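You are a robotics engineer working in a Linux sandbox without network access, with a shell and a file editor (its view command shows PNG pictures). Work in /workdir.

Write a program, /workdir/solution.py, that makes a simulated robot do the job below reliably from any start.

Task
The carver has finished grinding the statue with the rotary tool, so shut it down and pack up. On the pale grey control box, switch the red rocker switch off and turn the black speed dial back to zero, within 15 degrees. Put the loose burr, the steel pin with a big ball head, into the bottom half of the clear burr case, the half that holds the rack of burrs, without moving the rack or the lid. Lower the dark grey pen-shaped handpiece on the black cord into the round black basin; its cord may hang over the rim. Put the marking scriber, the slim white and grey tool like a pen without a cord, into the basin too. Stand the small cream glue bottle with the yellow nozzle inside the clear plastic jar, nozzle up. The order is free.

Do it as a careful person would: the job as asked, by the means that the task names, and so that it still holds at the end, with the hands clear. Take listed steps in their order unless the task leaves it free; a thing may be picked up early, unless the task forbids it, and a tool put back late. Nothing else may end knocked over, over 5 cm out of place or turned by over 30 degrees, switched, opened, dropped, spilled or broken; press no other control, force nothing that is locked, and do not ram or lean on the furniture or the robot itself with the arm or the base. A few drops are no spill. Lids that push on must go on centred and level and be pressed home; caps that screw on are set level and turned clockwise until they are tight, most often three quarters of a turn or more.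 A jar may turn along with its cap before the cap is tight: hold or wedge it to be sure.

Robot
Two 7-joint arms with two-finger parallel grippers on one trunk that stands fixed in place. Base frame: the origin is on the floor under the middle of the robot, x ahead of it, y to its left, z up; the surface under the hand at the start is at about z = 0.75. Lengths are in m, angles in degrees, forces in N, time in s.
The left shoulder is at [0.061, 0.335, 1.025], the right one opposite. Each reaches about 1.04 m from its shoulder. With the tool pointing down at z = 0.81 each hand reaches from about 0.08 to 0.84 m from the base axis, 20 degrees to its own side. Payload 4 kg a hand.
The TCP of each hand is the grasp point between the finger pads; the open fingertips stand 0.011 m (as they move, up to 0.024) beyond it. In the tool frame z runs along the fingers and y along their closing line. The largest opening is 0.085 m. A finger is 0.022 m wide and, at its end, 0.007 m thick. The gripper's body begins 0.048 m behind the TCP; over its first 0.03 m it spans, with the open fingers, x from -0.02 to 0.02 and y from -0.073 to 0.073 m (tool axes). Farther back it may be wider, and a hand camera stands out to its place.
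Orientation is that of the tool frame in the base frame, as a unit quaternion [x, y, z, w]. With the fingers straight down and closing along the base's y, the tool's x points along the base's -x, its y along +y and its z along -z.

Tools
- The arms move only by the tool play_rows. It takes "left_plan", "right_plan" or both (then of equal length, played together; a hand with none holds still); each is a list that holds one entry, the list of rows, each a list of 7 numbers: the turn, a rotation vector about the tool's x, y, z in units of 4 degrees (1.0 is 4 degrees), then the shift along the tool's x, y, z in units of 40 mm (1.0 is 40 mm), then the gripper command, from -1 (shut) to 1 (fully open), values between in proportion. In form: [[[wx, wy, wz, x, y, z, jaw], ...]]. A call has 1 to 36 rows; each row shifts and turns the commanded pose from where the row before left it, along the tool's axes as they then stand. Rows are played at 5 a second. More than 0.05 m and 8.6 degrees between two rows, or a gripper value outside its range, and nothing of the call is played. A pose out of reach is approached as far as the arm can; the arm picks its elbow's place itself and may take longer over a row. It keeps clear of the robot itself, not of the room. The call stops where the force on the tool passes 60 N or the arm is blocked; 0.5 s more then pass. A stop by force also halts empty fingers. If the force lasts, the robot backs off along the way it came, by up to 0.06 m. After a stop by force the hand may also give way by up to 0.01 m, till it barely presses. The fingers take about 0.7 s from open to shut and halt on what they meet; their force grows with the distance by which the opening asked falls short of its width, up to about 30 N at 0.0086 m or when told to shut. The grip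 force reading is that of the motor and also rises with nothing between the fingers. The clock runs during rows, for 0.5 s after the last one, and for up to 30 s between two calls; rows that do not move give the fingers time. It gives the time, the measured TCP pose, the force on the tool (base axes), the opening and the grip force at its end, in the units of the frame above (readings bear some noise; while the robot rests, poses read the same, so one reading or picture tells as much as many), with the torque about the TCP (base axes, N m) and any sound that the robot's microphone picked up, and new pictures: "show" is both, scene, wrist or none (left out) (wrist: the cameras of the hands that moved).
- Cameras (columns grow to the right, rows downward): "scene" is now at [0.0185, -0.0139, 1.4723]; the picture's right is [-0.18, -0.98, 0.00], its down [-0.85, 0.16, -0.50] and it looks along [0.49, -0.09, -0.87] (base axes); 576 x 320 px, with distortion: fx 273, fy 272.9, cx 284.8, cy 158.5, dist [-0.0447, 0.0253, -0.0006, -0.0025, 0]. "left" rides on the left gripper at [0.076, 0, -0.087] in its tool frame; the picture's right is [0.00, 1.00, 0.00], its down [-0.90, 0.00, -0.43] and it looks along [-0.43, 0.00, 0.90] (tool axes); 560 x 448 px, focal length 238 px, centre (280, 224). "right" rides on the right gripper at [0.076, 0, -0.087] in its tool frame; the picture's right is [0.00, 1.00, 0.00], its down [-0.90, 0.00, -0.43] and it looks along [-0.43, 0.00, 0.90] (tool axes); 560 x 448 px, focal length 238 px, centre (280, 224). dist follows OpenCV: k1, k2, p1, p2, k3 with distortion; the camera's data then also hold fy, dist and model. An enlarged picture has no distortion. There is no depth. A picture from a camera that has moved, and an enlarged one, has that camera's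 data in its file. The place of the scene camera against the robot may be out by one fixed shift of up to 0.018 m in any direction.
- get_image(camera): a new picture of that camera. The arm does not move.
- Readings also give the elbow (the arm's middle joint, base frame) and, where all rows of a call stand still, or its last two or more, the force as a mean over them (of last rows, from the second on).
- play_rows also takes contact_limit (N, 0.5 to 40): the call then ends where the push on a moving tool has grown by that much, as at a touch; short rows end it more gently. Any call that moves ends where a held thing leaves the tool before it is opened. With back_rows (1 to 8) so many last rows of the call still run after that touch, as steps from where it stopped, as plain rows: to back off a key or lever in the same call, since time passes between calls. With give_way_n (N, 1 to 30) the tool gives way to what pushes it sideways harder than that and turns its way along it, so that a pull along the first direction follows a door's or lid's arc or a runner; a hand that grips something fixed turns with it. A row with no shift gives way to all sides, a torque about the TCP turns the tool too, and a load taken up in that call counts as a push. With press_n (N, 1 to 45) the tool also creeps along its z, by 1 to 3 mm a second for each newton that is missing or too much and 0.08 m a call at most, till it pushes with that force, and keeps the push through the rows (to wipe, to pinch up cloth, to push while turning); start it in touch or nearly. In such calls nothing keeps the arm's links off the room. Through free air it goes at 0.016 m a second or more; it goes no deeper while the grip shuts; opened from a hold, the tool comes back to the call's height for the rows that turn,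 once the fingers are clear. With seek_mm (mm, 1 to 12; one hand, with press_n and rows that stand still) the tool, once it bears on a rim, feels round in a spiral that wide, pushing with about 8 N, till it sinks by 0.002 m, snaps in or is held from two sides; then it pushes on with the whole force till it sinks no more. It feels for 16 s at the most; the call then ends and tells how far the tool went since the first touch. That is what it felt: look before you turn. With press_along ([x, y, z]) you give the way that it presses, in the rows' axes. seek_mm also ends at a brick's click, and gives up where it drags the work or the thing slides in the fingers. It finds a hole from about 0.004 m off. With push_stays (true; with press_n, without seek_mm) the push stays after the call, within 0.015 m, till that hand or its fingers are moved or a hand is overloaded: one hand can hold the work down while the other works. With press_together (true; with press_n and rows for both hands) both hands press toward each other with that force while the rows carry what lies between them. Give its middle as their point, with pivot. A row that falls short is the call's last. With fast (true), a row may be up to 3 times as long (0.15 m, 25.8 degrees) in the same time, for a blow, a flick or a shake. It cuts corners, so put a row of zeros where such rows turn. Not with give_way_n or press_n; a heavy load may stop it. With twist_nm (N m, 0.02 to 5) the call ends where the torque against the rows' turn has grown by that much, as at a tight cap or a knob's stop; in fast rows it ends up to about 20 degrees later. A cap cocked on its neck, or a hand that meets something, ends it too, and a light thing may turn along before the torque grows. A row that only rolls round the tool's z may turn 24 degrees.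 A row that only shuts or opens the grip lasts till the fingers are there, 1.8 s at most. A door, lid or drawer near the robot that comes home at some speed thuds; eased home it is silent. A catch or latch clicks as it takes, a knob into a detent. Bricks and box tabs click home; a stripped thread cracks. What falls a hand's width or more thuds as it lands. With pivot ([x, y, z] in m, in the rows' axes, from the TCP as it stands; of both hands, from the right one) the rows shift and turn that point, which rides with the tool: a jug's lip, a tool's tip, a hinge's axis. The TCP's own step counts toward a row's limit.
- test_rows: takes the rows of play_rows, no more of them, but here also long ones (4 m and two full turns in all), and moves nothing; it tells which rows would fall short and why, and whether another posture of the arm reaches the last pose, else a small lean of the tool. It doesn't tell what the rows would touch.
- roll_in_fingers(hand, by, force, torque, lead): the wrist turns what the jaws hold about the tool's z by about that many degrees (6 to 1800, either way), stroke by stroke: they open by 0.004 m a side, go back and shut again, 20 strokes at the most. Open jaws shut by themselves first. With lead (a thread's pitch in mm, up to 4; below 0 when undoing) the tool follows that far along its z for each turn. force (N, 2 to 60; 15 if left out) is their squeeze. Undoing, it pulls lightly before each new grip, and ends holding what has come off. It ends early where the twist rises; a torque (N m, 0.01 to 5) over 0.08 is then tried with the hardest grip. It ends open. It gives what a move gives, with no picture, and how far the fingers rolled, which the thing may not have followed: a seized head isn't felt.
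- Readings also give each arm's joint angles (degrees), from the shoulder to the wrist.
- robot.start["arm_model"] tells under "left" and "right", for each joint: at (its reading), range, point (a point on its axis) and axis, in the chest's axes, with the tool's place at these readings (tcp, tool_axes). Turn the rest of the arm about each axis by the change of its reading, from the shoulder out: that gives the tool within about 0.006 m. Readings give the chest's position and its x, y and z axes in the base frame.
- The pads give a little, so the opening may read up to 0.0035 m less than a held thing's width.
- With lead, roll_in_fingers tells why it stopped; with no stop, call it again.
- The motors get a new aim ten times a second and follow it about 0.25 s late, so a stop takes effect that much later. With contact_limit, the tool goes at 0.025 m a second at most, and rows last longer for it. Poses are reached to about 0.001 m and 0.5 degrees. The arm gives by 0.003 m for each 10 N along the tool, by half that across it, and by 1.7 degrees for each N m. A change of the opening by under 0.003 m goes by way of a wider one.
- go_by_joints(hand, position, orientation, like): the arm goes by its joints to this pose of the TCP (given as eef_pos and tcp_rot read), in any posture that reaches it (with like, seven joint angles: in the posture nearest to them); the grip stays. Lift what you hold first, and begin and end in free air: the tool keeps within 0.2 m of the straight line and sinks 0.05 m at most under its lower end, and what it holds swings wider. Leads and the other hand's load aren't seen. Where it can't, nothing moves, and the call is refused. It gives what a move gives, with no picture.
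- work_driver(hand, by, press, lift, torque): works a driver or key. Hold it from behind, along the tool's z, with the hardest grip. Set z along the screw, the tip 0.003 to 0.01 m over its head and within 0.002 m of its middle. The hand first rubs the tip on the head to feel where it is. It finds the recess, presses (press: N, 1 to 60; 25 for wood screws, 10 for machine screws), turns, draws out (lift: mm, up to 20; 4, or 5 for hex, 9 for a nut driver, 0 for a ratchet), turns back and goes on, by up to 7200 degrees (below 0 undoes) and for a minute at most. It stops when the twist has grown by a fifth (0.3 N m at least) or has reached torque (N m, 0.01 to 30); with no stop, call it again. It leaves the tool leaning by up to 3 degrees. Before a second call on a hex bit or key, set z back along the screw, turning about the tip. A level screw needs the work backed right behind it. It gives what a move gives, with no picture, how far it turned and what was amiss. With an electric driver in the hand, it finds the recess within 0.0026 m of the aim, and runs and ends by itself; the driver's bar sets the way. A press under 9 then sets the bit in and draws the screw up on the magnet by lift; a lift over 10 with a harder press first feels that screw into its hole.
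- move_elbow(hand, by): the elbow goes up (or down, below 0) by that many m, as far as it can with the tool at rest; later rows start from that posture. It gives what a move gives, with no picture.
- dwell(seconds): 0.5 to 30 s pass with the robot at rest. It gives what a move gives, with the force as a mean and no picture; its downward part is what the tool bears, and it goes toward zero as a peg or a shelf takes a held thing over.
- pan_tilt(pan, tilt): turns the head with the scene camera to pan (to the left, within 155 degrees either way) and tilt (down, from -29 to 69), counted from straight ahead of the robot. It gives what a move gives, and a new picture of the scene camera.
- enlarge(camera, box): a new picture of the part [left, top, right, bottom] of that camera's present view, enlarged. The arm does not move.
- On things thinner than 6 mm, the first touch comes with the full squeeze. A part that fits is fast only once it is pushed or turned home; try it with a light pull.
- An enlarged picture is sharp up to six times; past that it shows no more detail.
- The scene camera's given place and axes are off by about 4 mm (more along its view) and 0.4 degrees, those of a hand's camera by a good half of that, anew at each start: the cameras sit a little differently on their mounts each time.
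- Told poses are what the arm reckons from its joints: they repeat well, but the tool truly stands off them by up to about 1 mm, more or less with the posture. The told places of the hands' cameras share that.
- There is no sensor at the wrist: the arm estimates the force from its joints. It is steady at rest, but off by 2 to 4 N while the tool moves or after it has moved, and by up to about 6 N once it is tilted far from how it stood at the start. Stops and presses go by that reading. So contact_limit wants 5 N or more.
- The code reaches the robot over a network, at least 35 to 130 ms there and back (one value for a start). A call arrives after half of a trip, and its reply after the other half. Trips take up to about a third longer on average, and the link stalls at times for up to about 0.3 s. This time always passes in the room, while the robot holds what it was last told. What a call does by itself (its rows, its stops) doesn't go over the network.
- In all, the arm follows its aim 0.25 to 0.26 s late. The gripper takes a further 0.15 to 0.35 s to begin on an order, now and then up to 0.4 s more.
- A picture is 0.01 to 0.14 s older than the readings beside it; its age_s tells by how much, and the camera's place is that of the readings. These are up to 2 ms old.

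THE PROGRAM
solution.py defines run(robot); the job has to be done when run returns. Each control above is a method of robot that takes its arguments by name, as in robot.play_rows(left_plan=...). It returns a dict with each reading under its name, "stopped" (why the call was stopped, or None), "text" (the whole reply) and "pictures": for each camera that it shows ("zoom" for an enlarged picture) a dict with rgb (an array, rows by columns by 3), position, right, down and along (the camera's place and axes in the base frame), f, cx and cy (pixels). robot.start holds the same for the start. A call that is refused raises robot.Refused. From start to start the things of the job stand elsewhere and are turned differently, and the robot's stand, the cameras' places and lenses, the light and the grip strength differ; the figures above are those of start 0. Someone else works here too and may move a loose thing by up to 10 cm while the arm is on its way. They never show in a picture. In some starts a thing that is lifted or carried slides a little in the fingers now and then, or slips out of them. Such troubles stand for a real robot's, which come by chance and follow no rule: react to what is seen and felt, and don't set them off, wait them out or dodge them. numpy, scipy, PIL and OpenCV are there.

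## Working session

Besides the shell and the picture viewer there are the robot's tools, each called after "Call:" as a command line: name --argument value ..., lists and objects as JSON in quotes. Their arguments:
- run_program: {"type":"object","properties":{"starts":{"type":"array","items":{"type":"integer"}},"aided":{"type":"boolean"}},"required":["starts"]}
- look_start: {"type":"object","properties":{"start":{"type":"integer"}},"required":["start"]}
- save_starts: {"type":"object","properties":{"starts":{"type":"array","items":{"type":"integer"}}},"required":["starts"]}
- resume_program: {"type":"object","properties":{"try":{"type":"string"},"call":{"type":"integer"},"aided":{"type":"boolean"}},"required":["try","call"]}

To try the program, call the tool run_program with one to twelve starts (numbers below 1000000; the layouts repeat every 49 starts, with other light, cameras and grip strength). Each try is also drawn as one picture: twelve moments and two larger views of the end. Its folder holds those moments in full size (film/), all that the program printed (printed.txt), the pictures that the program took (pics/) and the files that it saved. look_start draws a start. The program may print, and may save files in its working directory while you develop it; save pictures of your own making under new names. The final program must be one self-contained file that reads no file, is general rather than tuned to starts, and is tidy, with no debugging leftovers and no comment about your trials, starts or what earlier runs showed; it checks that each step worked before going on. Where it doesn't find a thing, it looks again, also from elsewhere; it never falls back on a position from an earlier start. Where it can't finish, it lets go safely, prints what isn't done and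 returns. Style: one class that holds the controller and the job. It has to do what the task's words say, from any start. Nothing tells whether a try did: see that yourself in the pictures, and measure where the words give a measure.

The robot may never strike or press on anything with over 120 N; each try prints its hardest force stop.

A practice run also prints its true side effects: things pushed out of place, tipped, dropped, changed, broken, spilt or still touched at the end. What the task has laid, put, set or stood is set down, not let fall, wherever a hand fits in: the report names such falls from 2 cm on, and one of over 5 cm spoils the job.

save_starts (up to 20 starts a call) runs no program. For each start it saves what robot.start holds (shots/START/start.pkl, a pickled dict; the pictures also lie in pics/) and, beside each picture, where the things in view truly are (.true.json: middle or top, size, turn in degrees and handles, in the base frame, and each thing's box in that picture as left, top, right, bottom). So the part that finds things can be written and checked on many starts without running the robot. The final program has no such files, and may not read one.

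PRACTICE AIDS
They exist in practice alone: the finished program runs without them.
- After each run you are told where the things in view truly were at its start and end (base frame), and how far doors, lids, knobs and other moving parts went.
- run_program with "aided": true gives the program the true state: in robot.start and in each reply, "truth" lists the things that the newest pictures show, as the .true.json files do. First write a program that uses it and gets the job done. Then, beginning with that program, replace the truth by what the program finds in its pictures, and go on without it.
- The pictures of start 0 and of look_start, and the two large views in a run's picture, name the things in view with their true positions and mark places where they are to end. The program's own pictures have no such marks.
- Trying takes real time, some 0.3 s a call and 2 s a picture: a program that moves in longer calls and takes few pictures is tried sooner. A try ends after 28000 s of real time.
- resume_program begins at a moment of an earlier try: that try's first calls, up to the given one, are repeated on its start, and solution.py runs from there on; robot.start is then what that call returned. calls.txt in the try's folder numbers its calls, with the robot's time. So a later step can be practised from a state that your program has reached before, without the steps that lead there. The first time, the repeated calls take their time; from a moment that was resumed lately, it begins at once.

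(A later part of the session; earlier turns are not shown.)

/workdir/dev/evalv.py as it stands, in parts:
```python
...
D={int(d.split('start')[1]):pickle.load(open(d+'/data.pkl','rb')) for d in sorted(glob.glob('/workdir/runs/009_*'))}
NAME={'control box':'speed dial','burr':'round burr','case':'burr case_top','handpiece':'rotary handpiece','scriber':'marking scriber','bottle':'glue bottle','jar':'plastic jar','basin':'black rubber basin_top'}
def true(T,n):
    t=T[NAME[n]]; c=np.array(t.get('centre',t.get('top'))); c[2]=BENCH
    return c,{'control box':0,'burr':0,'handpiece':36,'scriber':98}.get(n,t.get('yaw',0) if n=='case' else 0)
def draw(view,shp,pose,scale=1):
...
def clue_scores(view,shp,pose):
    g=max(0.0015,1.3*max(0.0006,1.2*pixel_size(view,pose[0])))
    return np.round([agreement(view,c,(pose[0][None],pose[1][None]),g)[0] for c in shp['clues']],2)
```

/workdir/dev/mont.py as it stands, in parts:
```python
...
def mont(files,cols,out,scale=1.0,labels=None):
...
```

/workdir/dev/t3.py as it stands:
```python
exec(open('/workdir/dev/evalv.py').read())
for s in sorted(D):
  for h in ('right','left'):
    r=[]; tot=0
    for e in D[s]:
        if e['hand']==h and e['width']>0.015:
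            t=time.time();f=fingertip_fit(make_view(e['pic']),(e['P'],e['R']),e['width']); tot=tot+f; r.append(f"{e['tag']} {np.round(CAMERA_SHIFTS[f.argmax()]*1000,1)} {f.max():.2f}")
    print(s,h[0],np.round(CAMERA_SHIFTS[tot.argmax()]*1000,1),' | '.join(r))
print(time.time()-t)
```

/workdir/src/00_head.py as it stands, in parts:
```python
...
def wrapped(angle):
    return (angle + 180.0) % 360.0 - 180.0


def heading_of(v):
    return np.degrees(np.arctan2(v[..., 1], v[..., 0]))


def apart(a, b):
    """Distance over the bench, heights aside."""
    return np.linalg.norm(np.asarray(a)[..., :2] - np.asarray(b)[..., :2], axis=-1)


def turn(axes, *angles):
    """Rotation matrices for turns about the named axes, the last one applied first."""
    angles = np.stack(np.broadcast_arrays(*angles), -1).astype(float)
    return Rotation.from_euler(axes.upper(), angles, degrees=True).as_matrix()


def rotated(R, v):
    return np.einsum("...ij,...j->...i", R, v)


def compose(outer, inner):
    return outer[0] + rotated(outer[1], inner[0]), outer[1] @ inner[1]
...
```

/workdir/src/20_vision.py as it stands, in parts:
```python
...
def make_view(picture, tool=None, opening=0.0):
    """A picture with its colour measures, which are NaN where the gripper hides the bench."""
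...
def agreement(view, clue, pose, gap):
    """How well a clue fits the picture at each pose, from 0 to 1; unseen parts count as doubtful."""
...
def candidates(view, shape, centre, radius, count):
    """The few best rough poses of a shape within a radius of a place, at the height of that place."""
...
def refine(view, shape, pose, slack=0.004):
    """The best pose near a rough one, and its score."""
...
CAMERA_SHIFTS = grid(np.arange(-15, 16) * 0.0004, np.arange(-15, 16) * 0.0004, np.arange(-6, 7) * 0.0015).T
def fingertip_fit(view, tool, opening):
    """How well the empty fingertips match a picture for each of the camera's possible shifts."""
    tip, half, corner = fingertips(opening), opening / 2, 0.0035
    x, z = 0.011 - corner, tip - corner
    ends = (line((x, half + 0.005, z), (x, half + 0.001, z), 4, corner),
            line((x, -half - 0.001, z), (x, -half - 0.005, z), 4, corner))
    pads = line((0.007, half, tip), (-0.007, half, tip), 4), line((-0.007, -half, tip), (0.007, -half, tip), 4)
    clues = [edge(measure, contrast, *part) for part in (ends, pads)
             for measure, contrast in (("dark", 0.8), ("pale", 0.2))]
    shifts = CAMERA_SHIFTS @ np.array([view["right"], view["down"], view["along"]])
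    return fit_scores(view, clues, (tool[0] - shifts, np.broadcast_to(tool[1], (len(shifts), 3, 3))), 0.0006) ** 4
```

```bash
cd /workdir; sed -i 's/tip, half, corner = fingertips(opening), opening \/ 2, 0.0035/tip, half, corner = fingertips(opening), opening \/ 2 + 0.0004, 0.0035/' src/20_vision.py
python3 dev/t3.py | cut -c1-200 | head -8
cat >> dev/evalv.py <<'EOF'
def calibrated():
    for s in D:
        for h in ('right','left'):
            tot=0
            for e in D[s]:
                if e['hand']==h and e['tag'] in ('A','B','C','D','hburr','hscr','hglue'): tot=tot+fingertip_fit(make_view(e['pic']),(e['P'],e['R']),e['width'])
            sh=CAMERA_SHIFTS[tot.argmax()]
            for e in D[s]:
                if e['hand']==h:
                    d=sh@np.array([e['pic'][k] for k in('right','down','along')]); e['shift']=sh
                    for p in [e['pic'],*e['zooms'].values()]: p['told']=p['position']; p['position']=p['position']+d
    pickle.dump(D,open('/workdir/dev/cal.pkl','wb'))
def V(e,n=None):
    p=e['pic'] if n is None else e['zooms'].get(NAME[n])
    return None if p is None else make_view(p,(e['P'],e['R']),e['width'])
EOF
cat > dev/t4.py <<'EOF'
exec(open('/workdir/dev/evalv.py').read())
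calibrated()
EOF
python3 dev/t4.py; sed -i "s|^D={.*|D=pickle.load(open('/workdir/dev/cal.pkl','rb')) if 'RAW' not in globals() else {int(d.split('start')[1]):pickle.load(open(d+'/data.pkl','rb')) for d in sorted(glob.glob('/workdir/runs/009_*'))}|" dev/evalv.py; sed -i '1i RAW=1' dev/t4.py dev/t3.py
cat > dev/t5.py <<'EOF'
exec(open('/workdir/dev/evalv.py').read())
USE={'control box':['B'],'burr':['A','hburr'],'case':['A','hcase'],'handpiece':['D'],'scriber':['D','hscr'],'bottle':['C','hglue'],'jar':['C','hjar','hglue'],'basin':['C','hbasin','A']}
for n in sys.argv[1:]:
    shp=SHAPES[n]; ims=[]; lab=[]
    for tag in USE[n]:
        for s in sorted(D):
            e=[e for e in D[s] if e['tag']==tag][0]; c,h=true(e['truth'],n); v=V(e); z=V(e,n)
            t=time.time(); cs=candidates(v,shp,np.r_[e['P'][:2],BENCH] if tag[0]!='h' else c+[.03,.03,0],0.3 if tag[0]!='h' else 0.13,4); t=time.time()-t
            res=[refine(v,shp,p) for p in cs]
            txt=' '.join(f"{'*' if apart(p[0],c)<0.008 else ''}{sc:.2f}" for p,sc in res)
            good=[p for p,sc in res if apart(p[0],c)<0.008]
            p0=good[0] if good else (c,turn('z',h))
            w=z or v; p,sc=refine(w,shp,p0)
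            print(n,tag,s,f"{t:.1f}s [{txt}] {'zoom' if z else 'full'} {sc:.2f}",clue_scores(w,shp,p),'err',np.round((p[0]-c)[:2]*1000,1),round(wrapped(heading_of(p[1][:,0])-h),1))
            ims.append(draw(w,shp,p)); lab.append(f"{s} {tag}")
    mont(ims,4,f'view/{n.replace(" ","_")}.png',0.85,lab)
EOF
python3 dev/t5.py "control box" burr case
```

```text
1 r [2.4 0.4 3. ] A [ 4.4  0.8 -3. ] 0.00 | B [2.8 0.4 3. ] 0.05 | hburr [2.  0.8 9. ] 0.06
1 l [ 0.4 -2.   1.5] C [ 5.2  0.  -9. ] 0.01 | D [ 0.4 -1.6  1.5] 0.05 | hscr [-0.4 -3.6  0. ] 0.05 | hbasin [-4.  -5.6  6. ] 0.00 | hjar [ 0.4 -2.   1.5] 0.04 | hglue [-1.6 -2.   7.5] 0.00
2 r [ 2.4 -1.2 -1.5] A [ 4.4 -0.8 -9. ] 0.00 | B [ 2.4 -1.2 -1.5] 0.12 | hburr [ 2.8 -1.2  0. ] 0.08
2 l [ 0.8 -0.4 -4.5] C [-3.6  1.2  6. ] 0.01 | D [ 0.8 -0.4 -4.5] 0.07 | hscr [-0.4  0.4 -3. ] 0.04 | hbasin [-5.2 -5.6 -7.5] 0.00 | hjar [ 0.8  0.  -1.5] 0.05 | hglue [ 1.2  0.  -1.5] 0.02
4 r [-2.4 -2.4 -1.5] A [-1.2 -2.4 -9. ] 0.00 | B [-2.8 -2.4 -1.5] 0.06 | hburr [-2.4 -2.4 -1.5] 0.08
4 l [0.4 0.4 3. ] C [-1.6  2.   9. ] 0.04 | D [0.4 0.  3. ] 0.06 | hscr [0.  0.4 3. ] 0.05 | hbasin [-5.2 -4.  -9. ] 0.00 | hjar [0.4 0.8 7.5] 0.08 | hglue [ 0.4  0.  -1.5] 0.05
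7 r [-1.2 -0.4  1.5] A [ 2.4  4.4 -7.5] 0.00 | B [-1.2 -0.4  1.5] 0.15 | hburr [-1.2  0.4  4.5] 0.11
7 l [ 0.4 -3.6 -1.5] C [-4.  -0.4  7.5] 0.00 | D [-3.6 -1.6  9. ] 0.01 | hscr [ 0.8 -2.8 -3. ] 0.03 | hbasin [-3.2 -4.8 -3. ] 0.00 | hjar [ 0.4 -3.6 -1.5] 0.07 | hglue [-0.8 -0.8  4.5] 0.00
control box B 1 0.9s [*0.61 0.38 *0.57 *0.53] zoom 0.57 [0.63 0.8  0.37] err [1.5 1.3] 2.0
control box B 2 0.9s [*0.69 0.38 *0.47 *0.49] zoom 0.53 [0.61 0.83 0.29] err [ 1.1 -0.3] -0.1
control box B 4 0.9s [*0.68 *0.52 *0.47 *0.59] zoom 0.56 [0.67 0.72 0.36] err [1.2 0.4] 2.8
control box B 7 1.1s [*0.65 0.40 *0.44 *0.55] zoom 0.50 [0.64 0.65 0.3 ] err [ 4.  -1.4] 2.2
control box B 18 1.1s [*0.68 0.39 0.37 0.36] zoom 0.59 [0.64 0.81 0.39] err [1.3 1.3] 2.1
control box B 27 0.9s [*0.69 0.44 *0.53 *0.56] zoom 0.54 [0.57 0.74 0.37] err [1.  0.1] 2.3
control box B 40 1.3s [*0.66 0.40 *0.49 0.37] zoom 0.60 [0.6  0.79 0.45] err [ 1.5 -0.9] 1.8
control box B 45 0.9s [*0.68 0.44 0.46 0.33] zoom 0.59 [0.65 0.86 0.36] err [ 2.  -0.1] 1.7
burr A 1 4.4s [*0.96 0.77 0.82 0.72] zoom 0.90 [0.98 0.93 0.64 1.   1.  ] err [-1.4  1.2] -176.2
burr A 2 4.8s [*0.98 0.79 0.77 0.73] zoom 0.87 [0.97 0.93 0.54 0.99 1.  ] err [-1.3  1.4] -176.8
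burr A 4 4.4s [*0.97 0.85 0.78 0.76] zoom 0.87 [0.93 0.91 0.59 0.98 1.  ] err [-2.  -0.3] -177.8
burr A 7 5.6s [*1.00 0.88 0.82 0.72] zoom 1.00 [1.   1.   0.99 1.   1.  ] err [ 0.5 -1.1] 1.3
burr A 18 5.7s [*0.99 0.80 0.82 0.79] zoom 0.88 [0.97 0.94 0.58 0.97 1.  ] err [-1.6  1.6] -177.5
burr A 27 4.1s [*0.98 0.77 0.79 0.79] zoom 0.87 [0.92 0.93 0.65 0.92 1.  ] err [-2.6 -0.4] -175.9
burr A 40 5.5s [*0.99 0.65 0.74 0.75] zoom 1.00 [1.   1.   0.99 1.   1.  ] err [-2.2 -1.4] 1.6
burr A 45 4.7s [*0.99 0.79 0.81 0.80] zoom 1.00 [1.   1.   0.99 0.99 1.  ] err [-0.6  0.4] 1.3
burr hburr 1 0.3s [*0.98 0.77 0.72 0.69] zoom 1.00 [1.   1.   0.98 1.   1.  ] err [-0.7  0.8] 1.3
burr hburr 2 0.5s [*0.99 0.74 0.73 0.69] zoom 0.99 [1.   1.   0.97 0.99 1.  ] err [-0.2  1. ] 1.0
burr hburr 4 0.4s [*0.99 0.75 0.77 0.58] zoom 0.99 [1.   1.   0.97 1.   1.  ] err [-0.8  0.3] 1.3
burr hburr 7 0.4s [*0.99 0.83 0.79 0.79] zoom 0.99 [1.   0.99 0.98 0.99 1.  ] err [ 0.7 -0.2] 0.6
burr hburr 18 0.5s [*0.98 0.76 0.72 0.68] zoom 0.99 [1.   1.   0.95 0.99 1.  ] err [-0.3  0.8] 1.0
burr hburr 27 0.3s [*0.98 0.75 0.69 0.73] zoom 0.98 [1.   1.   0.93 0.99 1.  ] err [-1.  -0.3] 1.0
burr hburr 40 0.3s [*0.99 0.75 0.74 0.59] zoom 0.99 [1.   1.   0.95 0.98 1.  ] err [-0.5  0.2] 1.6
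burr hburr 45 0.2s [*0.99 0.75 0.74 0.52] zoom 0.99 [1.   1.   0.97 0.99 1.  ] err [0.  0.2] 1.0
case A 1 4.5s [0.59 *0.53 0.48 0.47] zoom 0.54 [0.56 0.62 0.45] err [3.7 3.6] -0.1
case A 2 4.7s [*0.87 0.49 0.44 0.44] zoom 0.66 [0.93 0.53 0.58] err [0.2 0.2] -1.0
case A 4 4.7s [*0.68 0.43 *0.63 0.40] zoom 0.63 [0.73 0.83 0.41] err [-1.8 -0.4] 0.5
case A 7 5.1s [*0.78 0.48 0.48 0.46] zoom 0.73 [0.6  0.95 0.67] err [ 0.4 -1.6] -0.6
case A 18 5.0s [*0.81 0.67 0.48 0.42] zoom 0.79 [0.71 0.89 0.77] err [-2.3  1.6] -0.5
case A 27 4.2s [*0.69 0.51 *0.53 *0.63] zoom 0.60 [0.73 0.52 0.56] err [-1.2 -1.2] 0.5
case A 40 5.0s [*0.88 0.52 0.53 *0.66] zoom 0.81 [0.94 0.72 0.78] err [-0.4 -1.5] 0.5
case A 45 4.7s [*0.82 0.65 0.54 0.54] zoom 0.69 [0.88 0.64 0.58] err [ 0.3 -1.3] -0.3
case hcase 1 0.7s [0.50 *0.51 0.40 *0.38] zoom 0.52 [0.43 0.61 0.55] err [4.2 3.7] -0.1
case hcase 2 0.7s [*0.86 0.49 0.43 *0.76] zoom 0.85 [0.97 0.93 0.69] err [0.5 2. ] -0.3
case hcase 4 0.7s [*0.59 *0.44 0.37 0.41] zoom 0.51 [0.72 0.71 0.26] err [-2.8 -1.8] 0.7
case hcase 7 1.0s [*0.58 *0.60 0.38 0.41] zoom 0.56 [0.44 0.76 0.51] err [ 3.7 -0.7] -0.3
case hcase 18 0.9s [*0.63 *0.43 0.62 0.41] zoom 0.64 [0.45 0.86 0.69] err [ 7.3 -1.3] -0.7
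case hcase 27 0.9s [*0.68 0.34 0.36 0.44] zoom 0.64 [0.8  0.79 0.41] err [-1.2  1. ] 0.2
case hcase 40 0.9s [*0.72 *0.68 0.46 0.40] zoom 0.51 [0.74 0.84 0.22] err [-1.8  0.3] 0.4
case hcase 45 1.1s [*0.65 0.49 0.58 0.48] zoom 0.67 [0.99 0.71 0.41] err [-0.3 -1.8] -0.5
```

View /workdir/view/control_box.png

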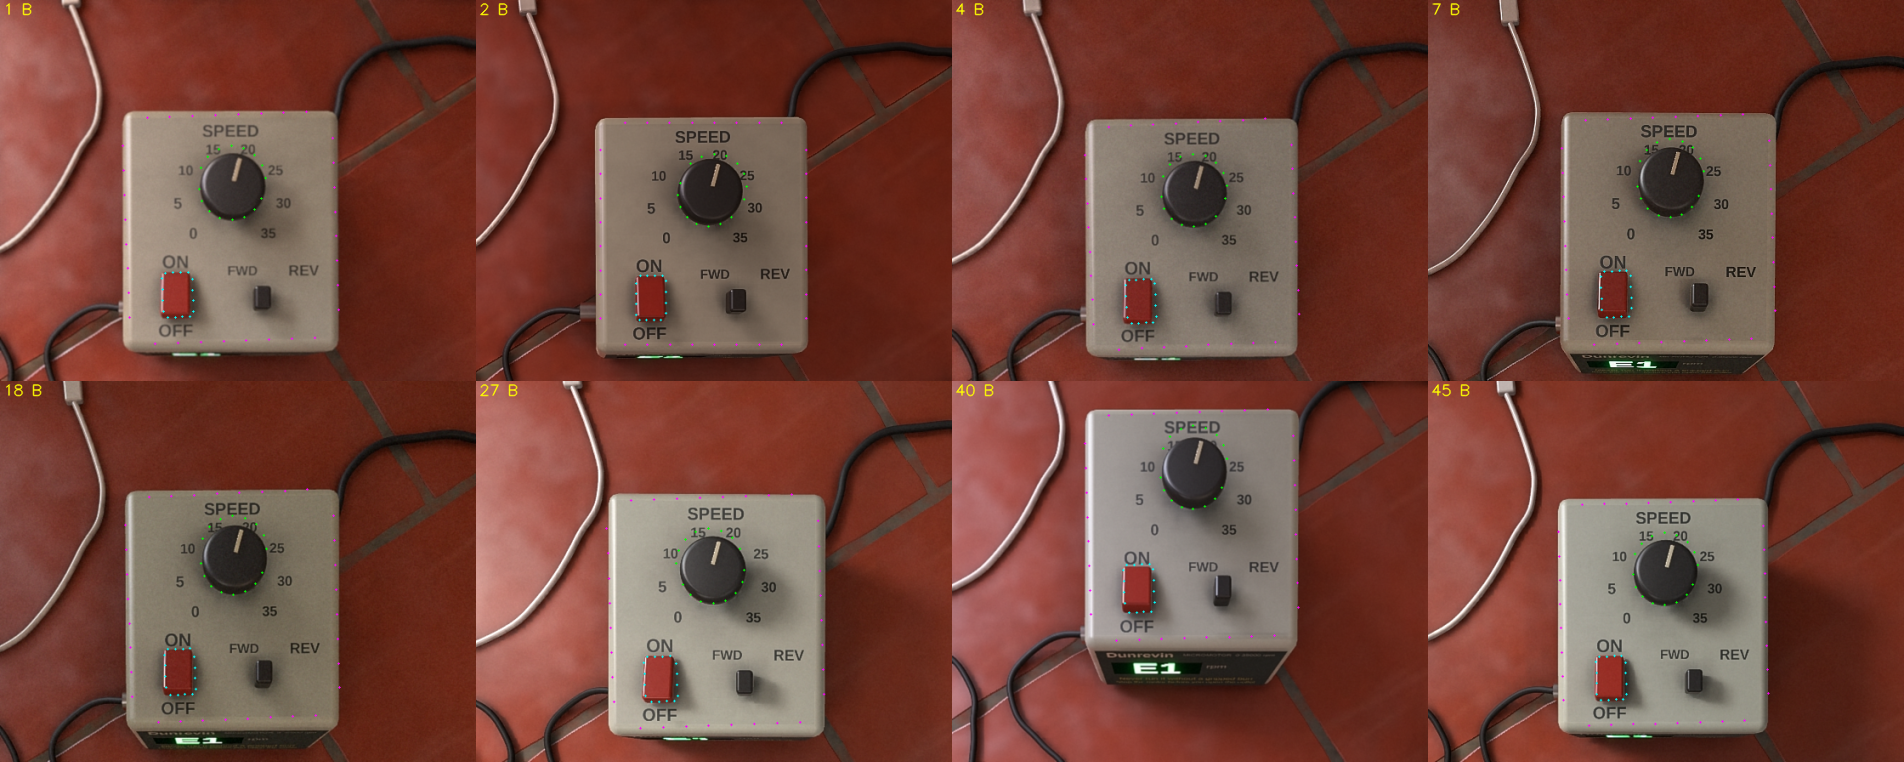

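View /workdir/view/case.png

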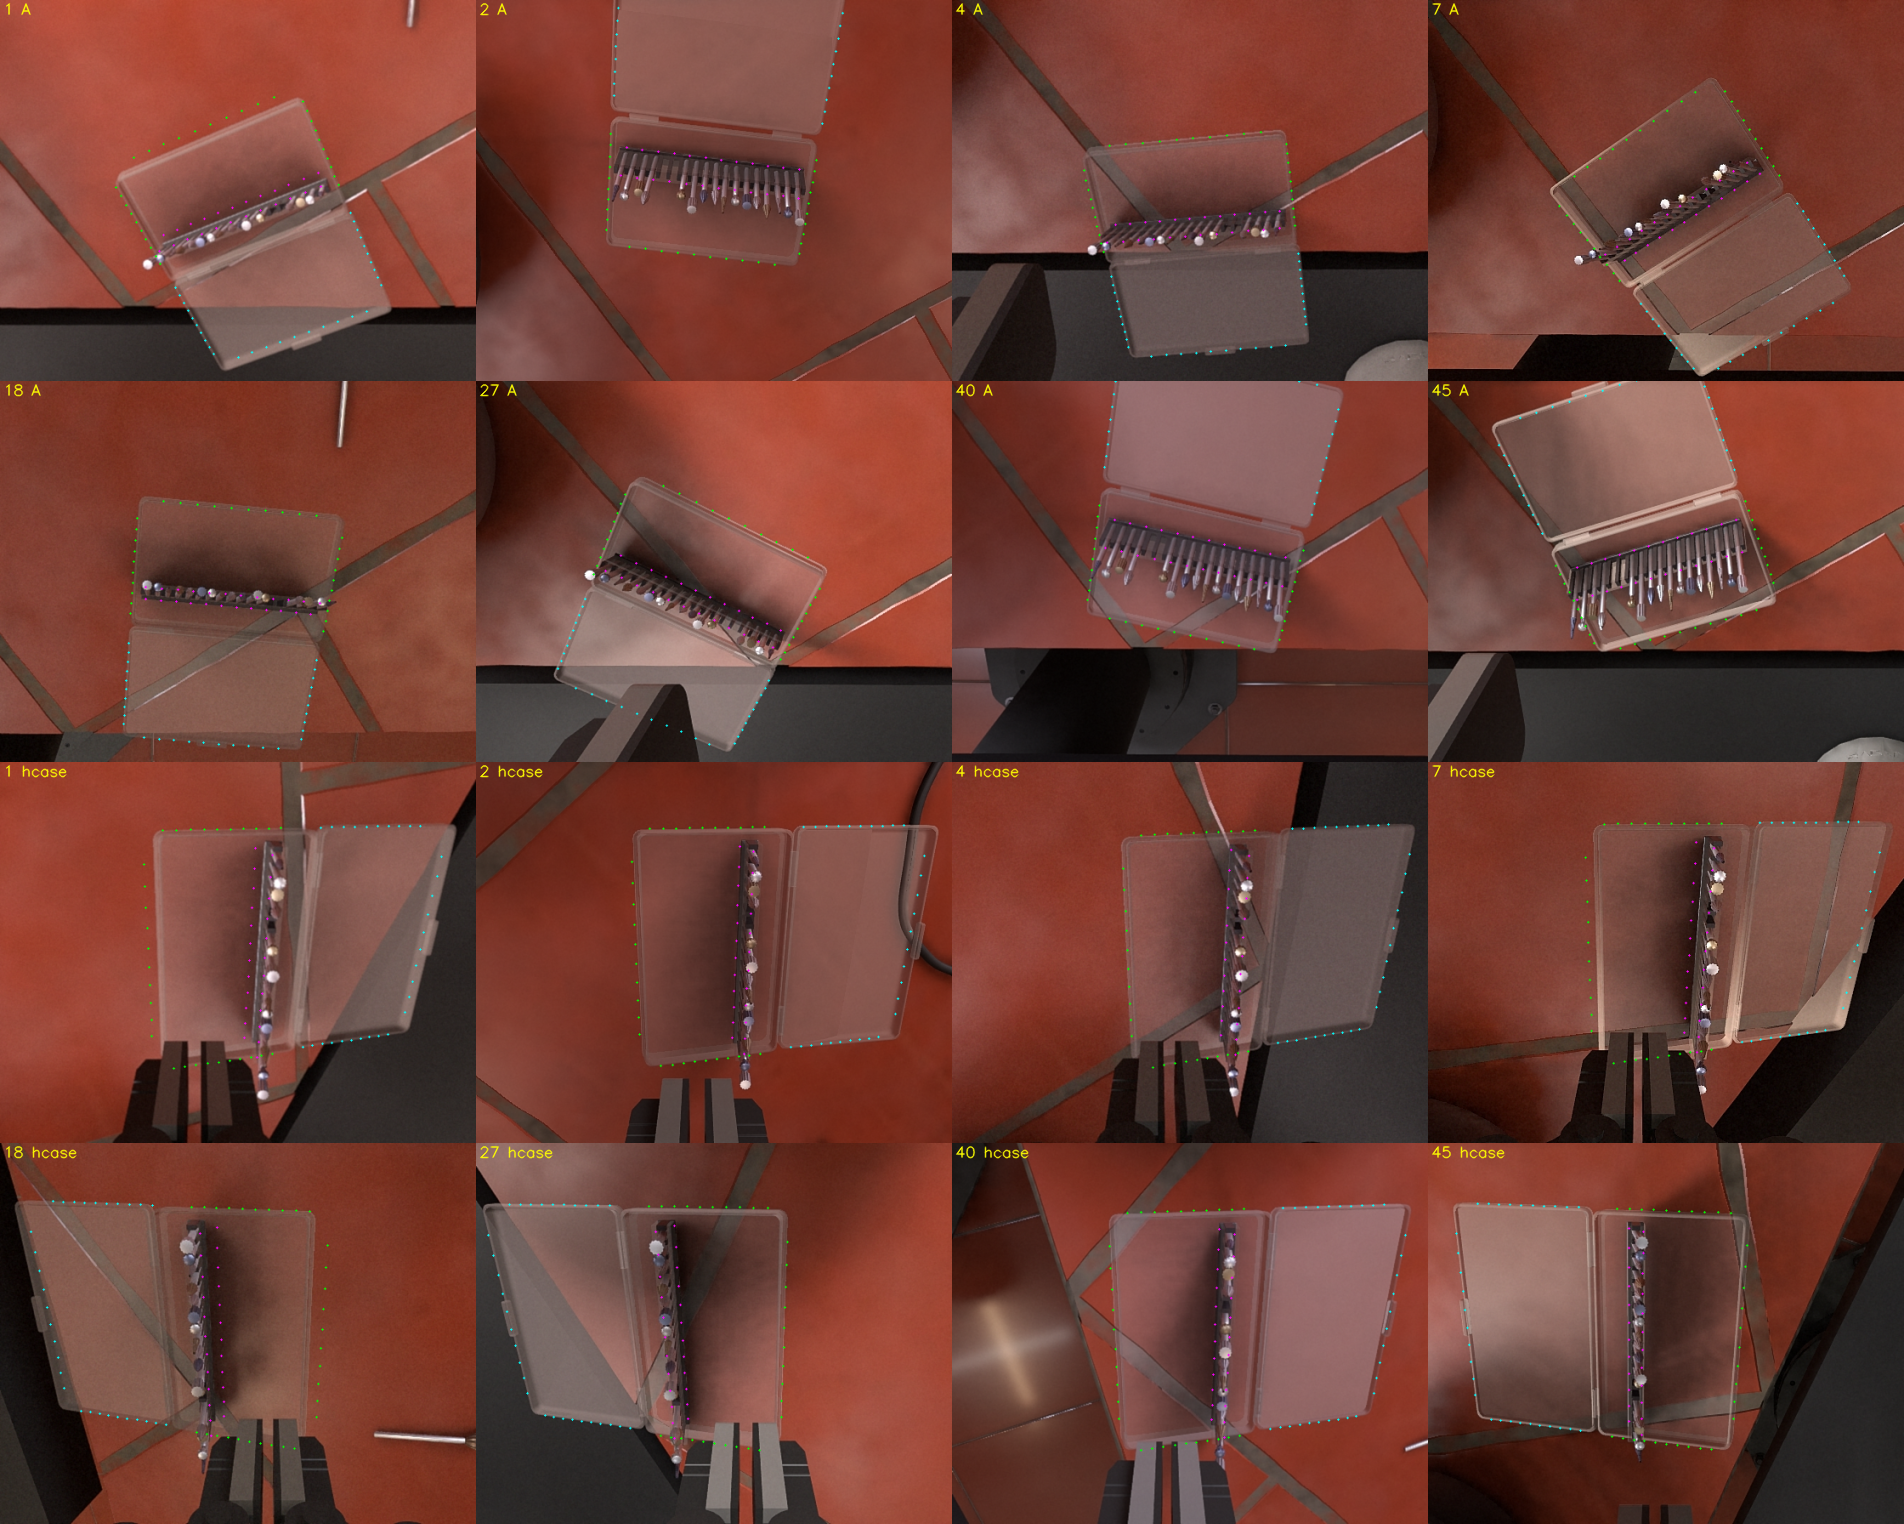

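```bash
cd /workdir; cat > dev/t6.py <<'EOF'
exec(open('/workdir/dev/evalv.py').read())
USE={'control box':['B'],'burr':['A','hburr'],'case':['A','hcase'],'handpiece':['D'],'scriber':['D','hscr'],'bottle':['C','hglue'],'jar':['C','hjar','hglue'],'basin':['C','hbasin','A']}
for n in sys.argv[1:]:
    shp=SHAPES[n]; views=[]
    for tag in USE[n]:
        for s in sorted(D):
            e=[e for e in D[s] if e['tag']==tag][0]; c,h=true(e['truth'],n); views.append((V(e,n) or V(e),(c[None],turn('z',h+(1 if n=='burr' else 0))[None])))
    ds=np.arange(-8,9)*0.0005
    for k,c in enumerate(shp['clues']):
        if 'levels' in c:
            print(n,k,'area',np.round([agreement(v,c,p,0.001)[0] for v,p in views],2)); continue
        out=[]
        for r in c['rows']:
            sc=[]
            for d in ds:
                rr=r.copy(); rr[6]+=d
                if 0<rr[6]<0.002 and not 0<r[6]<0.002: rr[6]=0.002 if rr[6]>0.001 else 0
                sc.append(np.mean([agreement(v,{**c,'rows':rr[None]},p,0.001)[0] for v,p in views]))
            sc=np.array(sc); w=np.maximum(sc-0.8*sc.max(),0); out.append(f"{(w@ds)/w.sum()*1000:.1f}({sc.max():.1f})")
        print(n,k,c['measure'],' '.join(out))
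EOF
python3 dev/t6.py "control box" case handpiece scriber basin bottle jar
```

```text
Traceback (most recent call last):
  File "/workdir/dev/t6.py", line 18, in <module>
    sc.append(np.mean([agreement(v,{**c,'rows':rr[None]},p,0.001)[0] for v,p in views]))
                       ~~~~~~~~~^^^^^^^^^^^^^^^^^^^^^^^^^^^^^^^^^
  File "<string>", line 260, in agreement
ValueError: matmul: Input operand 1 has a mismatch in its core dimension 0, with gufunc signature (n?,k),(k,m?)->(n?,m?) (size 1 is different from 3)
```

```bash
cd /workdir; python3 dev/t5.py handpiece scriber bottle jar basin | cut -c1-130
```

```text
handpiece D 1 1.0s [*0.82 0.56 0.46 0.21] zoom 0.74 [0.87 0.63 0.73] err [1.6 1.1] -0.5
handpiece D 2 0.7s [*0.82 0.48 0.54 0.40] zoom 0.75 [0.89 0.73 0.64] err [-0.3  0.8] -0.1
handpiece D 4 0.9s [*0.82 0.52 0.45 0.41] zoom 0.78 [0.89 0.68 0.77] err [ 0.6 -1.3] -0.8
handpiece D 7 0.7s [*0.79 0.53 0.47 0.50] zoom 0.76 [0.85 0.75 0.7 ] err [-0.3 -1.4] 0.0
handpiece D 18 1.1s [*0.81 0.53 0.47 0.44] zoom 0.80 [0.85 0.78 0.77] err [0.5 0.2] -0.3
handpiece D 27 0.9s [*0.75 0.53 0.40 0.42] zoom 0.69 [0.86 0.47 0.81] err [-4.5 -0.6] -0.7
handpiece D 40 1.0s [*0.78 0.51 0.42 0.43] zoom 0.75 [0.82 0.73 0.71] err [-0.7 -3.7] 0.2
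handpiece D 45 0.7s [*0.87 0.59 0.50 0.38] zoom 0.83 [0.9  0.85 0.75] err [-0.2 -1.9] -0.5
scriber D 1 1.4s [*0.81 0.50 0.57 *0.58] zoom 0.89 [0.98 0.94 0.94 0.73] err [1.9 1.9] 0.3
scriber D 2 1.0s [*0.91 0.48 0.57 0.41] zoom 0.93 [0.98 0.96 0.95 0.85] err [-0.4  1.3] 0.7
scriber D 4 1.3s [*0.92 0.58 0.48 0.39] zoom 0.89 [0.98 0.95 0.96 0.69] err [1.4 1.4] -0.0
scriber D 7 1.0s [*0.91 0.51 0.44 0.55] zoom 0.88 [0.96 0.92 0.96 0.7 ] err [ 0.5 -0.1] 0.2
scriber D 18 1.4s [*0.92 0.46 0.50 0.41] zoom 0.95 [0.97 0.95 0.95 0.91] err [1.  1.4] 0.2
scriber D 27 1.3s [*0.92 0.52 0.60 0.45] zoom 0.91 [0.98 0.94 0.95 0.79] err [-2.4  1.2] 0.2
scriber D 40 1.4s [*0.94 0.68 0.46 0.52] zoom 0.92 [0.99 0.96 0.97 0.78] err [ 0.3 -2.2] -0.2
scriber D 45 0.9s [*0.88 0.52 0.61 0.55] zoom 0.69 [0.99 0.96 0.97 0.25] err [1.  0.6] 0.2
scriber hscr 1 0.3s [*0.92 0.42 0.38 0.35] full 0.92 [0.98 0.9  0.94 0.85] err [0.3 0.3] -0.2
scriber hscr 2 0.2s [*0.90 0.46 0.44 0.39] full 0.90 [0.96 0.87 0.87 0.9 ] err [0.5 0.3] -0.9
scriber hscr 4 0.3s [*0.94 0.50 0.36 0.40] full 0.94 [0.99 0.93 0.92 0.9 ] err [0.7 0. ] -1.1
scriber hscr 7 0.2s [*0.86 0.33 0.44 0.45] full 0.86 [0.97 0.88 0.92 0.69] err [1.7 1.7] -0.5
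scriber hscr 18 0.3s [*0.91 0.46 0.41 *0.45] full 0.91 [0.99 0.87 0.94 0.86] err [0.3 1.3] -0.1
scriber hscr 27 0.2s [*0.90 0.47 0.38 0.45] full 0.90 [0.98 0.92 0.92 0.81] err [1.  1.7] -0.9
scriber hscr 40 0.3s [*0.91 0.49 0.42 0.38] full 0.91 [0.98 0.92 0.95 0.79] err [-0.3  0.3] -0.3
scriber hscr 45 0.2s [*0.92 0.37 0.44 0.40] full 0.92 [0.99 0.96 0.96 0.8 ] err [0.5 0.3] -0.3
bottle C 1 0.0s [*0.92] zoom 0.86 [0.98 0.93 0.7 ] err [0.9 1.3] 0.0
bottle C 2 0.0s [*0.84] zoom 0.87 [0.98 0.84 0.79] err [-2.   3.2] 0.0
bottle C 4 0.0s [*0.89] zoom 0.84 [1.   0.85 0.69] err [-0.3  0.2] 0.0
bottle C 7 0.0s [*0.74 0.47] zoom 0.71 [0.76 0.88 0.53] err [-0.2 -0.2] 0.0
bottle C 18 0.0s [*0.78] zoom 0.72 [0.84 0.89 0.5 ] err [1.  1.8] 0.0
bottle C 27 0.0s [*0.78 0.69] zoom 0.75 [0.85 0.92 0.55] err [-3.3  0.9] 0.0
bottle C 40 0.0s [*0.78] zoom 0.75 [0.86 0.82 0.59] err [-0.4 -2.3] 0.0
bottle C 45 0.0s [*0.82] zoom 0.76 [0.8  0.85 0.64] err [ 0.3 -1. ] 0.0
bottle hglue 1 0.0s [*0.80] zoom 0.78 [0.89 0.81 0.67] err [1.5 1. ] 0.0
bottle hglue 2 0.0s [*0.80] zoom 0.77 [0.88 0.85 0.61] err [0.  0.8] 0.0
bottle hglue 4 0.0s [*0.81] zoom 0.80 [0.9  0.83 0.67] err [ 0.2 -0.2] 0.0
bottle hglue 7 0.0s [*0.77] zoom 0.77 [0.88 0.74 0.71] err [0. 0.] 0.0
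bottle hglue 18 0.0s [*0.79] zoom 0.78 [0.91 0.85 0.61] err [1.  0.3] 0.0
bottle hglue 27 0.0s [*0.78] zoom 0.78 [0.88 0.81 0.67] err [-1.7  0.2] 0.0
bottle hglue 40 0.0s [*0.82] zoom 0.77 [0.88 0.81 0.64] err [ 0.2 -1.7] 0.0
bottle hglue 45 0.0s [*0.80] zoom 0.77 [0.86 0.82 0.66] err [ 0.2 -0.3] 0.0
jar C 1 0.6s [*0.49] zoom 0.40 [0.45 0.34] err [5.9 1.8] 0.0
jar C 2 0.4s [*0.39 0.37] zoom 0.35 [0.45 0.28] err [2. 4.] 0.0
jar C 4 0.4s [*0.51] zoom 0.42 [0.5  0.35] err [0.9 2.5] 0.0
jar C 7 0.4s [*0.36] zoom 0.32 [0.52 0.2 ] err [1.5 1.3] 0.0
jar C 18 0.6s [*0.43] zoom 0.44 [0.52 0.37] err [0.8 3.8] 0.0
jar C 27 0.4s [*0.55] zoom 0.53 [0.7 0.4] err [-0.8 -2.6] 0.0
jar C 40 0.5s [*0.50] zoom 0.42 [0.47 0.38] err [-2.3 -1.6] 0.0
jar C 45 0.4s [*0.51] zoom 0.44 [0.5  0.39] err [ 3.5 -0.5] 0.0
jar hjar 1 0.1s [*0.47] zoom 0.43 [0.38 0.47] err [4.2 3.3] 0.0
jar hjar 2 0.1s [*0.45] zoom 0.44 [0.53 0.36] err [3.7 0. ] 0.0
jar hjar 4 0.1s [*0.47] zoom 0.40 [0.41 0.38] err [2.8 2.3] 0.0
jar hjar 7 0.1s [*0.47] zoom 0.41 [0.43 0.4 ] err [3.  1.8] 0.0
jar hjar 18 0.1s [*0.44] zoom 0.40 [0.52 0.31] err [4.5 0.7] 0.0
jar hjar 27 0.1s [*0.48] zoom 0.43 [0.44 0.42] err [1.  2.8] 0.0
jar hjar 40 0.1s [*0.46] zoom 0.45 [0.54 0.38] err [ 3.7 -0.8] 0.0
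jar hjar 45 0.1s [*0.44] zoom 0.41 [0.47 0.35] err [ 3.5 -0.7] 0.0
jar hglue 1 0.0s [] full 0.45 [0.36 0.55] err [-0.3  0. ] 0.0
jar hglue 2 0.1s [*0.44] full 0.44 [0.44 0.44] err [3.3 3.3] 0.0
jar hglue 4 0.1s [*0.48] full 0.48 [0.53 0.43] err [ 0.7 -3.3] 0.0
jar hglue 7 0.0s [*0.46] full 0.46 [0.46 0.46] err [-1.  3.] 0.0
jar hglue 18 0.1s [*0.47] full 0.47 [0.49 0.46] err [4.  3.3] 0.0
jar hglue 27 0.0s [] full 0.46 [0.37 0.58] err [-4.8  0. ] 0.0
jar hglue 40 0.0s [] full 0.40 [0.3  0.52] err [-2.3 -2.3] 0.0
jar hglue 45 0.0s [*0.45] full 0.45 [0.53 0.38] err [3.  0.3] 0.0
basin C 1 0.0s [*0.87 *0.86 *0.74 0.50] full 0.87 [1.   0.75 0.87] err [3.2 2.8] 0.0
basin C 2 0.0s [*0.88 *0.88 *0.77 *0.70] full 0.88 [1.   0.78 0.86] err [1.8 2. ] 0.0
basin C 4 0.0s [*0.87 *0.81 *0.65 *0.62] full 0.87 [1.   0.77 0.86] err [-0.8  1.4] 0.0
basin C 7 0.0s [*0.89 *0.64 *0.63 *0.55] full 0.89 [0.99 0.85 0.85] err [ 1.3 -0.5] 0.0
basin C 18 0.0s [*0.90 *0.74 0.47] full 0.90 [1.   0.84 0.88] err [2.3 2.6] 0.0
basin C 27 0.0s [*0.81 *0.67 0.55 0.46] full 0.81 [1.   0.75 0.7 ] err [-3.8  0.9] 0.0
basin C 40 0.0s [*0.92 *0.91 0.61 *0.82] full 0.92 [1.   0.84 0.91] err [ 1.6 -2.3] 0.0
basin C 45 0.0s [*0.86 *0.80 0.51 *0.65] full 0.86 [1.  0.8 0.8] err [0.8 1. ] 0.0
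basin hbasin 1 0.0s [*0.76 0.40 0.42 0.41] full 0.76 [0.88 0.72 0.68] err [ 0.8 -1.5] 0.0
basin hbasin 2 0.0s [*0.76 0.43 *0.60 0.42] full 0.76 [0.82 0.73 0.72] err [ 0. -1.] 0.0
basin hbasin 4 0.0s [*0.73 0.40 *0.64 0.39] full 0.73 [0.82 0.72 0.65] err [-0.7 -0.7] 0.0
basin hbasin 7 0.0s [*0.72 0.42 *0.57 0.43] full 0.71 [0.73 0.73 0.68] err [ 0.5 -0.3] 0.0
basin hbasin 18 0.0s [*0.78 0.44 *0.52 0.42] full 0.78 [0.82 0.75 0.77] err [0.2 0.3] 0.0
basin hbasin 27 0.0s [*0.67 *0.57 0.40 0.37] full 0.67 [0.82 0.63 0.58] err [-1.7  1.5] 0.0
basin hbasin 40 0.0s [*0.74 *0.71 0.39 0.40] full 0.74 [0.82 0.72 0.68] err [-0.8 -2.2] 0.0
basin hbasin 45 0.0s [*0.70 0.41 0.39 *0.46] full 0.70 [0.81 0.68 0.63] err [ 0.2 -0.5] 0.0
basin A 1 0.0s [*0.68 *0.53 0.43 0.42] full 0.67 [0.84 0.54 0.65] err [-0.3  0.4] 0.0
basin A 2 0.0s [*0.87 *0.80 0.46 *0.63] full 0.87 [1.   0.8  0.83] err [-1.1 -0.3] 0.0
basin A 4 0.0s [*0.72 *0.72 0.43 0.46] full 0.72 [1.   0.61 0.61] err [-1.  -1.6] 0.0
basin A 7 0.0s [*0.68 0.51 0.44 0.45] full 0.68 [0.82 0.56 0.68] err [ 3.4 -1.6] 0.0
basin A 18 0.0s [*0.70 0.43 *0.55 0.45] full 0.70 [0.82 0.61 0.69] err [-0.6  1.1] 0.0
basin A 27 0.0s [0.46 0.40 0.40 0.41] full 0.59 [0.71 0.48 0.6 ] err [ 0.  -2.5] 0.0
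basin A 40 0.0s [*0.61 0.45 0.43 0.40] full 0.61 [0.71 0.56 0.56] err [ 0.1 -2.5] 0.0
basin A 45 0.0s [*0.68 *0.57 0.43 0.46] full 0.68 [0.88 0.57 0.64] err [ 1.4 -0.5] 0.0
```

```bash
cd /workdir; python3 - <<'EOF'
import scipy; print(scipy.__version__)
s=open('src/00_head.py').read()
a=s.index('def turn('); b=s.index('def rotated')
s=s[:a]+'''def turn(axes, *angles):
    """Rotation matrices for turns about the named axes, the last one applied first."""
    angles = np.broadcast_arrays(*angles)
    R = np.eye(3)
    for axis, angle in zip(axes, angles):
        vectors = np.radians(angle).reshape(-1, 1) * np.eye(3)["xyz".index(axis)]
        R = R @ Rotation.from_rotvec(vectors).as_matrix().reshape(*angle.shape, 3, 3)
    return R


'''+s[b:]
open('src/00_head.py','w').write(s)
EOF
python3 dev/t6.py "control box" case handpiece scriber basin bottle jar
```

```text
1.16.1
control box 0 dark -2.7(0.6) -2.7(0.6) -3.7(0.7) -3.7(0.7) -0.8(0.5) -1.0(0.7) -1.1(0.8) -1.2(0.9) -1.2(0.9) -1.1(0.8) -0.8(0.8) -0.3(0.9) -1.1(0.7) -1.2(0.6) -2.3(0.6) -2.5(0.7)
control box 1 red 0.3(0.9) 0.4(0.8) 0.4(0.8) 0.4(0.8) 0.5(0.8) 0.5(0.7) 0.5(0.7) 0.5(0.4) -2.7(0.7) -2.6(0.7) -2.5(0.7) -1.2(0.7) 0.3(0.8) 0.4(0.8) 0.4(0.8) 0.4(0.8)
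control box 2 pale 2.0(0.8) 1.9(0.8) 2.0(0.7) 2.0(0.7) 1.9(0.7) 2.1(0.7) 2.0(0.6) 1.8(0.6) 3.3(0.8) 3.4(0.8) 3.5(0.9) 3.5(0.8) 3.4(0.8) 3.5(0.8) 3.3(0.8) 3.4(0.8) 2.0(0.6) 2.3(0.6) 2.0(0.6) 1.9(0.6) 1.9(0.6) 1.8(0.7) 1.8(0.7) 1.8(0.6) 4.0(0.2) 3.2(0.1) 3.0(0.1) 3.6(0.1) 4.0(0.2) 3.8(0.1) 3.7(0.1) 4.0(0.2)
case 0 light -0.5(0.5) -0.1(0.5) -0.9(0.5) 0.4(0.4) -0.6(0.6) -0.3(0.5) -0.5(0.5) 0.4(0.5) -1.0(0.6) -0.8(0.5) -0.1(0.7) 0.0(0.7) 0.1(0.7) -0.1(0.7) 0.1(0.7) 0.1(0.7) 0.0(0.7) 0.2(0.7) 0.2(0.7) 0.1(0.7) -0.4(0.5) -0.3(0.5) -0.5(0.5) -0.3(0.5) -0.2(0.5) -0.2(0.5) -0.2(0.5) 0.2(0.5) -0.0(0.5) -0.9(0.6)
case 1 light 0.0(0.7) 0.2(0.6) 0.4(0.6) 0.5(0.6) 0.5(0.6) 0.3(0.6) 0.8(0.6) 0.8(0.6) 0.8(0.6) 0.7(0.6) 1.0(0.6) 0.5(0.5) 0.4(0.6) 0.9(0.5) 2.9(0.6) 2.6(0.6) 0.8(0.5) 0.7(0.5) 0.7(0.5) 0.7(0.6) -0.4(0.6) 0.3(0.6) -0.5(0.6) 0.1(0.6) -0.0(0.6) 0.3(0.6) 0.4(0.6) 0.7(0.6) 0.3(0.6) 0.5(0.6)
case 2 dark 0.3(0.6) -0.3(0.7) 0.3(0.5) -0.9(0.6) -0.1(0.5) -0.3(0.6) -0.3(0.4) -0.2(0.6) -0.2(0.6) -1.7(0.5) -1.0(0.5) -0.1(0.5) -2.5(0.4) 0.5(0.4) 0.2(0.3) 2.7(0.3) -1.1(0.4) -0.4(0.3) -0.7(0.4) -2.7(0.4) 3.2(0.4) -1.4(0.4) 0.5(0.4) -0.3(0.4)
handpiece 0 pale -1.0(0.7) -0.8(0.7) -0.7(0.7) -0.2(0.7) -0.2(0.7) -3.2(0.8) -0.9(0.6) -0.7(0.6) -0.7(0.7) -0.7(0.7) -1.0(0.7) -3.5(0.6) -0.1(0.7) 0.2(0.7) -0.3(0.8) -1.1(0.7) -1.3(0.7) -1.2(0.7) -0.6(0.7) -0.3(0.7) -0.9(0.7) -0.1(0.7) 0.0(0.6) -0.2(0.6) -1.4(0.7) -1.6(0.7) -2.1(0.6) -1.8(0.6) -1.7(0.6) -2.1(0.6)
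handpiece 1 dark 0.6(0.5) 0.7(0.5) 0.7(0.4) 1.8(0.4) 2.3(0.4) -2.7(0.6) -0.6(0.5) -0.2(0.5) 0.3(0.4) 0.6(0.4) 0.6(0.4) -3.0(0.3) 1.4(0.7) 1.5(0.8) 0.6(0.7) -0.6(0.6) -0.4(0.6) -0.6(0.7) 1.8(0.6) 2.1(0.5) 1.0(0.6) 1.1(0.6) 1.2(0.7) 0.9(0.7) 0.0(0.6) -0.1(0.5) -0.7(0.5) -1.4(0.6) -1.0(0.5) -1.1(0.5)
handpiece 2 pale -3.1(0.4) -0.2(0.5) 1.7(0.6) 1.8(0.7) 0.9(0.6) -3.8(0.6) 0.3(0.6) -0.0(0.5) 0.5(0.4)
scriber 0 light 0.5(0.9) 0.5(0.9) 0.5(0.9) 0.6(0.9) 0.5(0.8) 0.4(0.8) 0.3(0.8) 0.3(0.8) -1.0(0.8) -1.0(0.8) -1.1(0.8) -1.0(0.8) -1.0(0.8) -0.9(0.8) -0.9(0.8) -1.0(0.8)
scriber 1 pale -0.0(0.8) 0.0(0.7) 0.1(0.7) 0.2(0.7) 0.3(0.7) 0.4(0.8) -0.9(0.7) -0.9(0.7) -0.9(0.7) -1.0(0.7) -1.0(0.7) -1.4(0.7)
scriber 2 pale -1.8(0.7) -1.4(0.8) -1.4(0.8)
scriber 3 light 0.5(0.4) 0.4(0.6) 0.5(0.5) -0.1(0.6) 0.4(0.6) -2.1(0.6)
basin 0 area [1.   1.   1.   0.98 1.   0.99 1.   1.   0.82 0.81 0.82 0.71 0.82 0.82
 0.82 0.77 0.84 1.   0.94 0.82 0.82 0.71 0.71 0.87]
basin 1 dark -0.8(0.7) -1.4(0.7) -1.6(0.8) -1.7(0.7) -1.8(0.6) -2.5(0.6) -2.6(0.6) -3.1(0.6) -3.3(0.6) -3.2(0.7) -3.0(0.6) -2.3(0.4) -1.4(0.5) -1.4(0.5) -1.7(0.5) -1.3(0.6) -1.9(0.8) -1.9(0.8) -2.0(0.8) -2.1(0.8) -1.5(0.6) -2.0(0.6) -2.9(0.4) -2.8(0.4) -1.9(0.4) -3.7(0.4) -3.8(0.4) -3.8(0.5) -3.0(0.4) -0.6(0.5) -0.2(0.5) 0.2(0.6) 0.3(0.6) 0.3(0.6) 0.4(0.5) 0.4(0.5) 0.3(0.5) 0.3(0.5) 0.5(0.5) 0.4(0.5) 0.2(0.6) 0.2(0.6) 0.3(0.7) 0.2(0.8) 0.2(0.7) 0.2(0.7) -0.0(0.7) -0.5(0.7)
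basin 2 pale -0.2(0.6) -0.3(0.6) 0.1(0.5) -0.2(0.5) -0.1(0.5) -0.6(0.5) -0.4(0.5) -0.8(0.5) -0.7(0.5) -1.2(0.5) -1.5(0.5) -0.5(0.5) -0.8(0.5) -1.3(0.5) -2.2(0.5) -2.8(0.5) -3.1(0.7) -3.0(0.7) -3.2(0.7) -3.1(0.7) -3.2(0.5) -3.4(0.5) -0.8(0.3) 0.0(0.3) 0.0(0.3) -0.1(0.3) -0.4(0.4) -1.6(0.5) -0.7(0.5) -0.6(0.6) -1.1(0.6) -1.2(0.6) -1.4(0.6) -0.4(0.6) -0.5(0.7) -0.2(0.6) -0.3(0.6) -0.5(0.7) -0.3(0.7) -0.2(0.7) -0.4(0.7) -0.5(0.7) -0.5(0.7) -1.0(0.7) -1.0(0.7) -0.4(0.6) -0.2(0.7) -0.2(0.7)
bottle 0 area [0.94 0.97 1.   0.76 0.85 0.94 0.88 0.74 1.   0.97 0.89 0.88 0.93 0.88
 1.   0.85]
bottle 1 yellow 0.2(0.7) 0.2(0.6) 0.2(0.6) 0.4(0.4) 0.3(0.4) 0.3(0.6) 0.4(0.6) 0.4(0.7) 0.4(0.7) 0.3(0.7) 0.5(0.7) -3.7(0.5) -3.9(0.5) -3.8(0.6) -0.1(0.7) 0.2(0.7) 0.4(0.8) 0.2(0.8) 0.0(0.9) -0.6(0.9) -1.2(0.9) -0.8(0.8) 0.2(0.8) 0.3(0.8)
bottle 2 light 0.4(0.8) 0.2(0.7) 0.2(0.7) 0.2(0.6) -0.0(0.5) 0.0(0.6) 0.4(0.6) 1.6(0.5) 1.8(0.7) 2.1(0.7) 2.6(0.7) 2.5(0.5) 3.2(0.2) 2.3(0.3) 2.1(0.4) 2.3(0.6) 1.8(0.6) 0.5(0.5) 0.2(0.7) -0.6(0.8) -0.8(0.7) -0.9(0.6) 0.1(0.6) 0.4(0.7)
jar 0 light 3.2(0.6) 3.1(0.6) 3.1(0.6) 3.3(0.5) 3.2(0.6) 2.9(0.7) 2.6(0.6) 2.4(0.6) 2.7(0.7) 2.5(0.7) 2.3(0.7) 2.2(0.8) 1.9(0.7) 1.8(0.8) 1.6(0.8) 1.5(0.8) 1.4(0.8) 1.2(0.8) 1.3(0.8) 1.4(0.8) 1.5(0.8) 1.5(0.7) 1.5(0.7) 1.6(0.7) 1.7(0.7) 1.9(0.8) 1.9(0.8) 2.0(0.8) 2.1(0.8) 2.4(0.8) 2.6(0.8) 2.8(0.8) 3.0(0.8) 3.1(0.7) 3.0(0.7) 3.1(0.6) -3.1(0.7) -3.0(0.7) -3.0(0.7) -2.9(0.7) -2.7(0.7) -2.4(0.7) -2.4(0.7) -2.4(0.7) -2.2(0.8) -2.3(0.7) -2.3(0.7) -2.2(0.7) -2.0(0.7) -1.8(0.7) -1.7(0.7) -1.3(0.6) -0.7(0.6) -0.5(0.5) 0.2(0.6) -1.3(0.5) -1.4(0.5) -1.6(0.5) -0.6(0.4) -1.5(0.5) -1.7(0.5) -1.3(0.4) -1.1(0.4) -1.3(0.5) -1.7(0.6) -1.8(0.7) -2.3(0.6) -2.5(0.6) -2.8(0.6) -2.9(0.7) -3.1(0.7) -3.2(0.7)
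jar 1 pale 1.8(0.2) 2.8(0.7) 2.6(0.7) 2.6(0.7) 2.6(0.6) 2.4(0.7) 2.6(0.6) 2.9(0.6) 2.1(0.5) 2.0(0.7) 2.1(0.7) 2.1(0.7) 1.1(0.2) 1.9(0.5) 1.8(0.4) 2.0(0.3) 2.2(0.2) 1.9(0.2) 3.3(0.2) 3.2(0.2) 3.3(0.2) 2.8(0.2) 2.9(0.2) 2.9(0.2) 3.6(0.3) 3.7(0.3) 3.2(0.2) 3.7(0.2) 2.7(0.3) 3.4(0.5) 0.2(0.4) 2.8(0.6) 2.8(0.6) 3.3(0.6) 3.2(0.7) 3.9(0.5)
```

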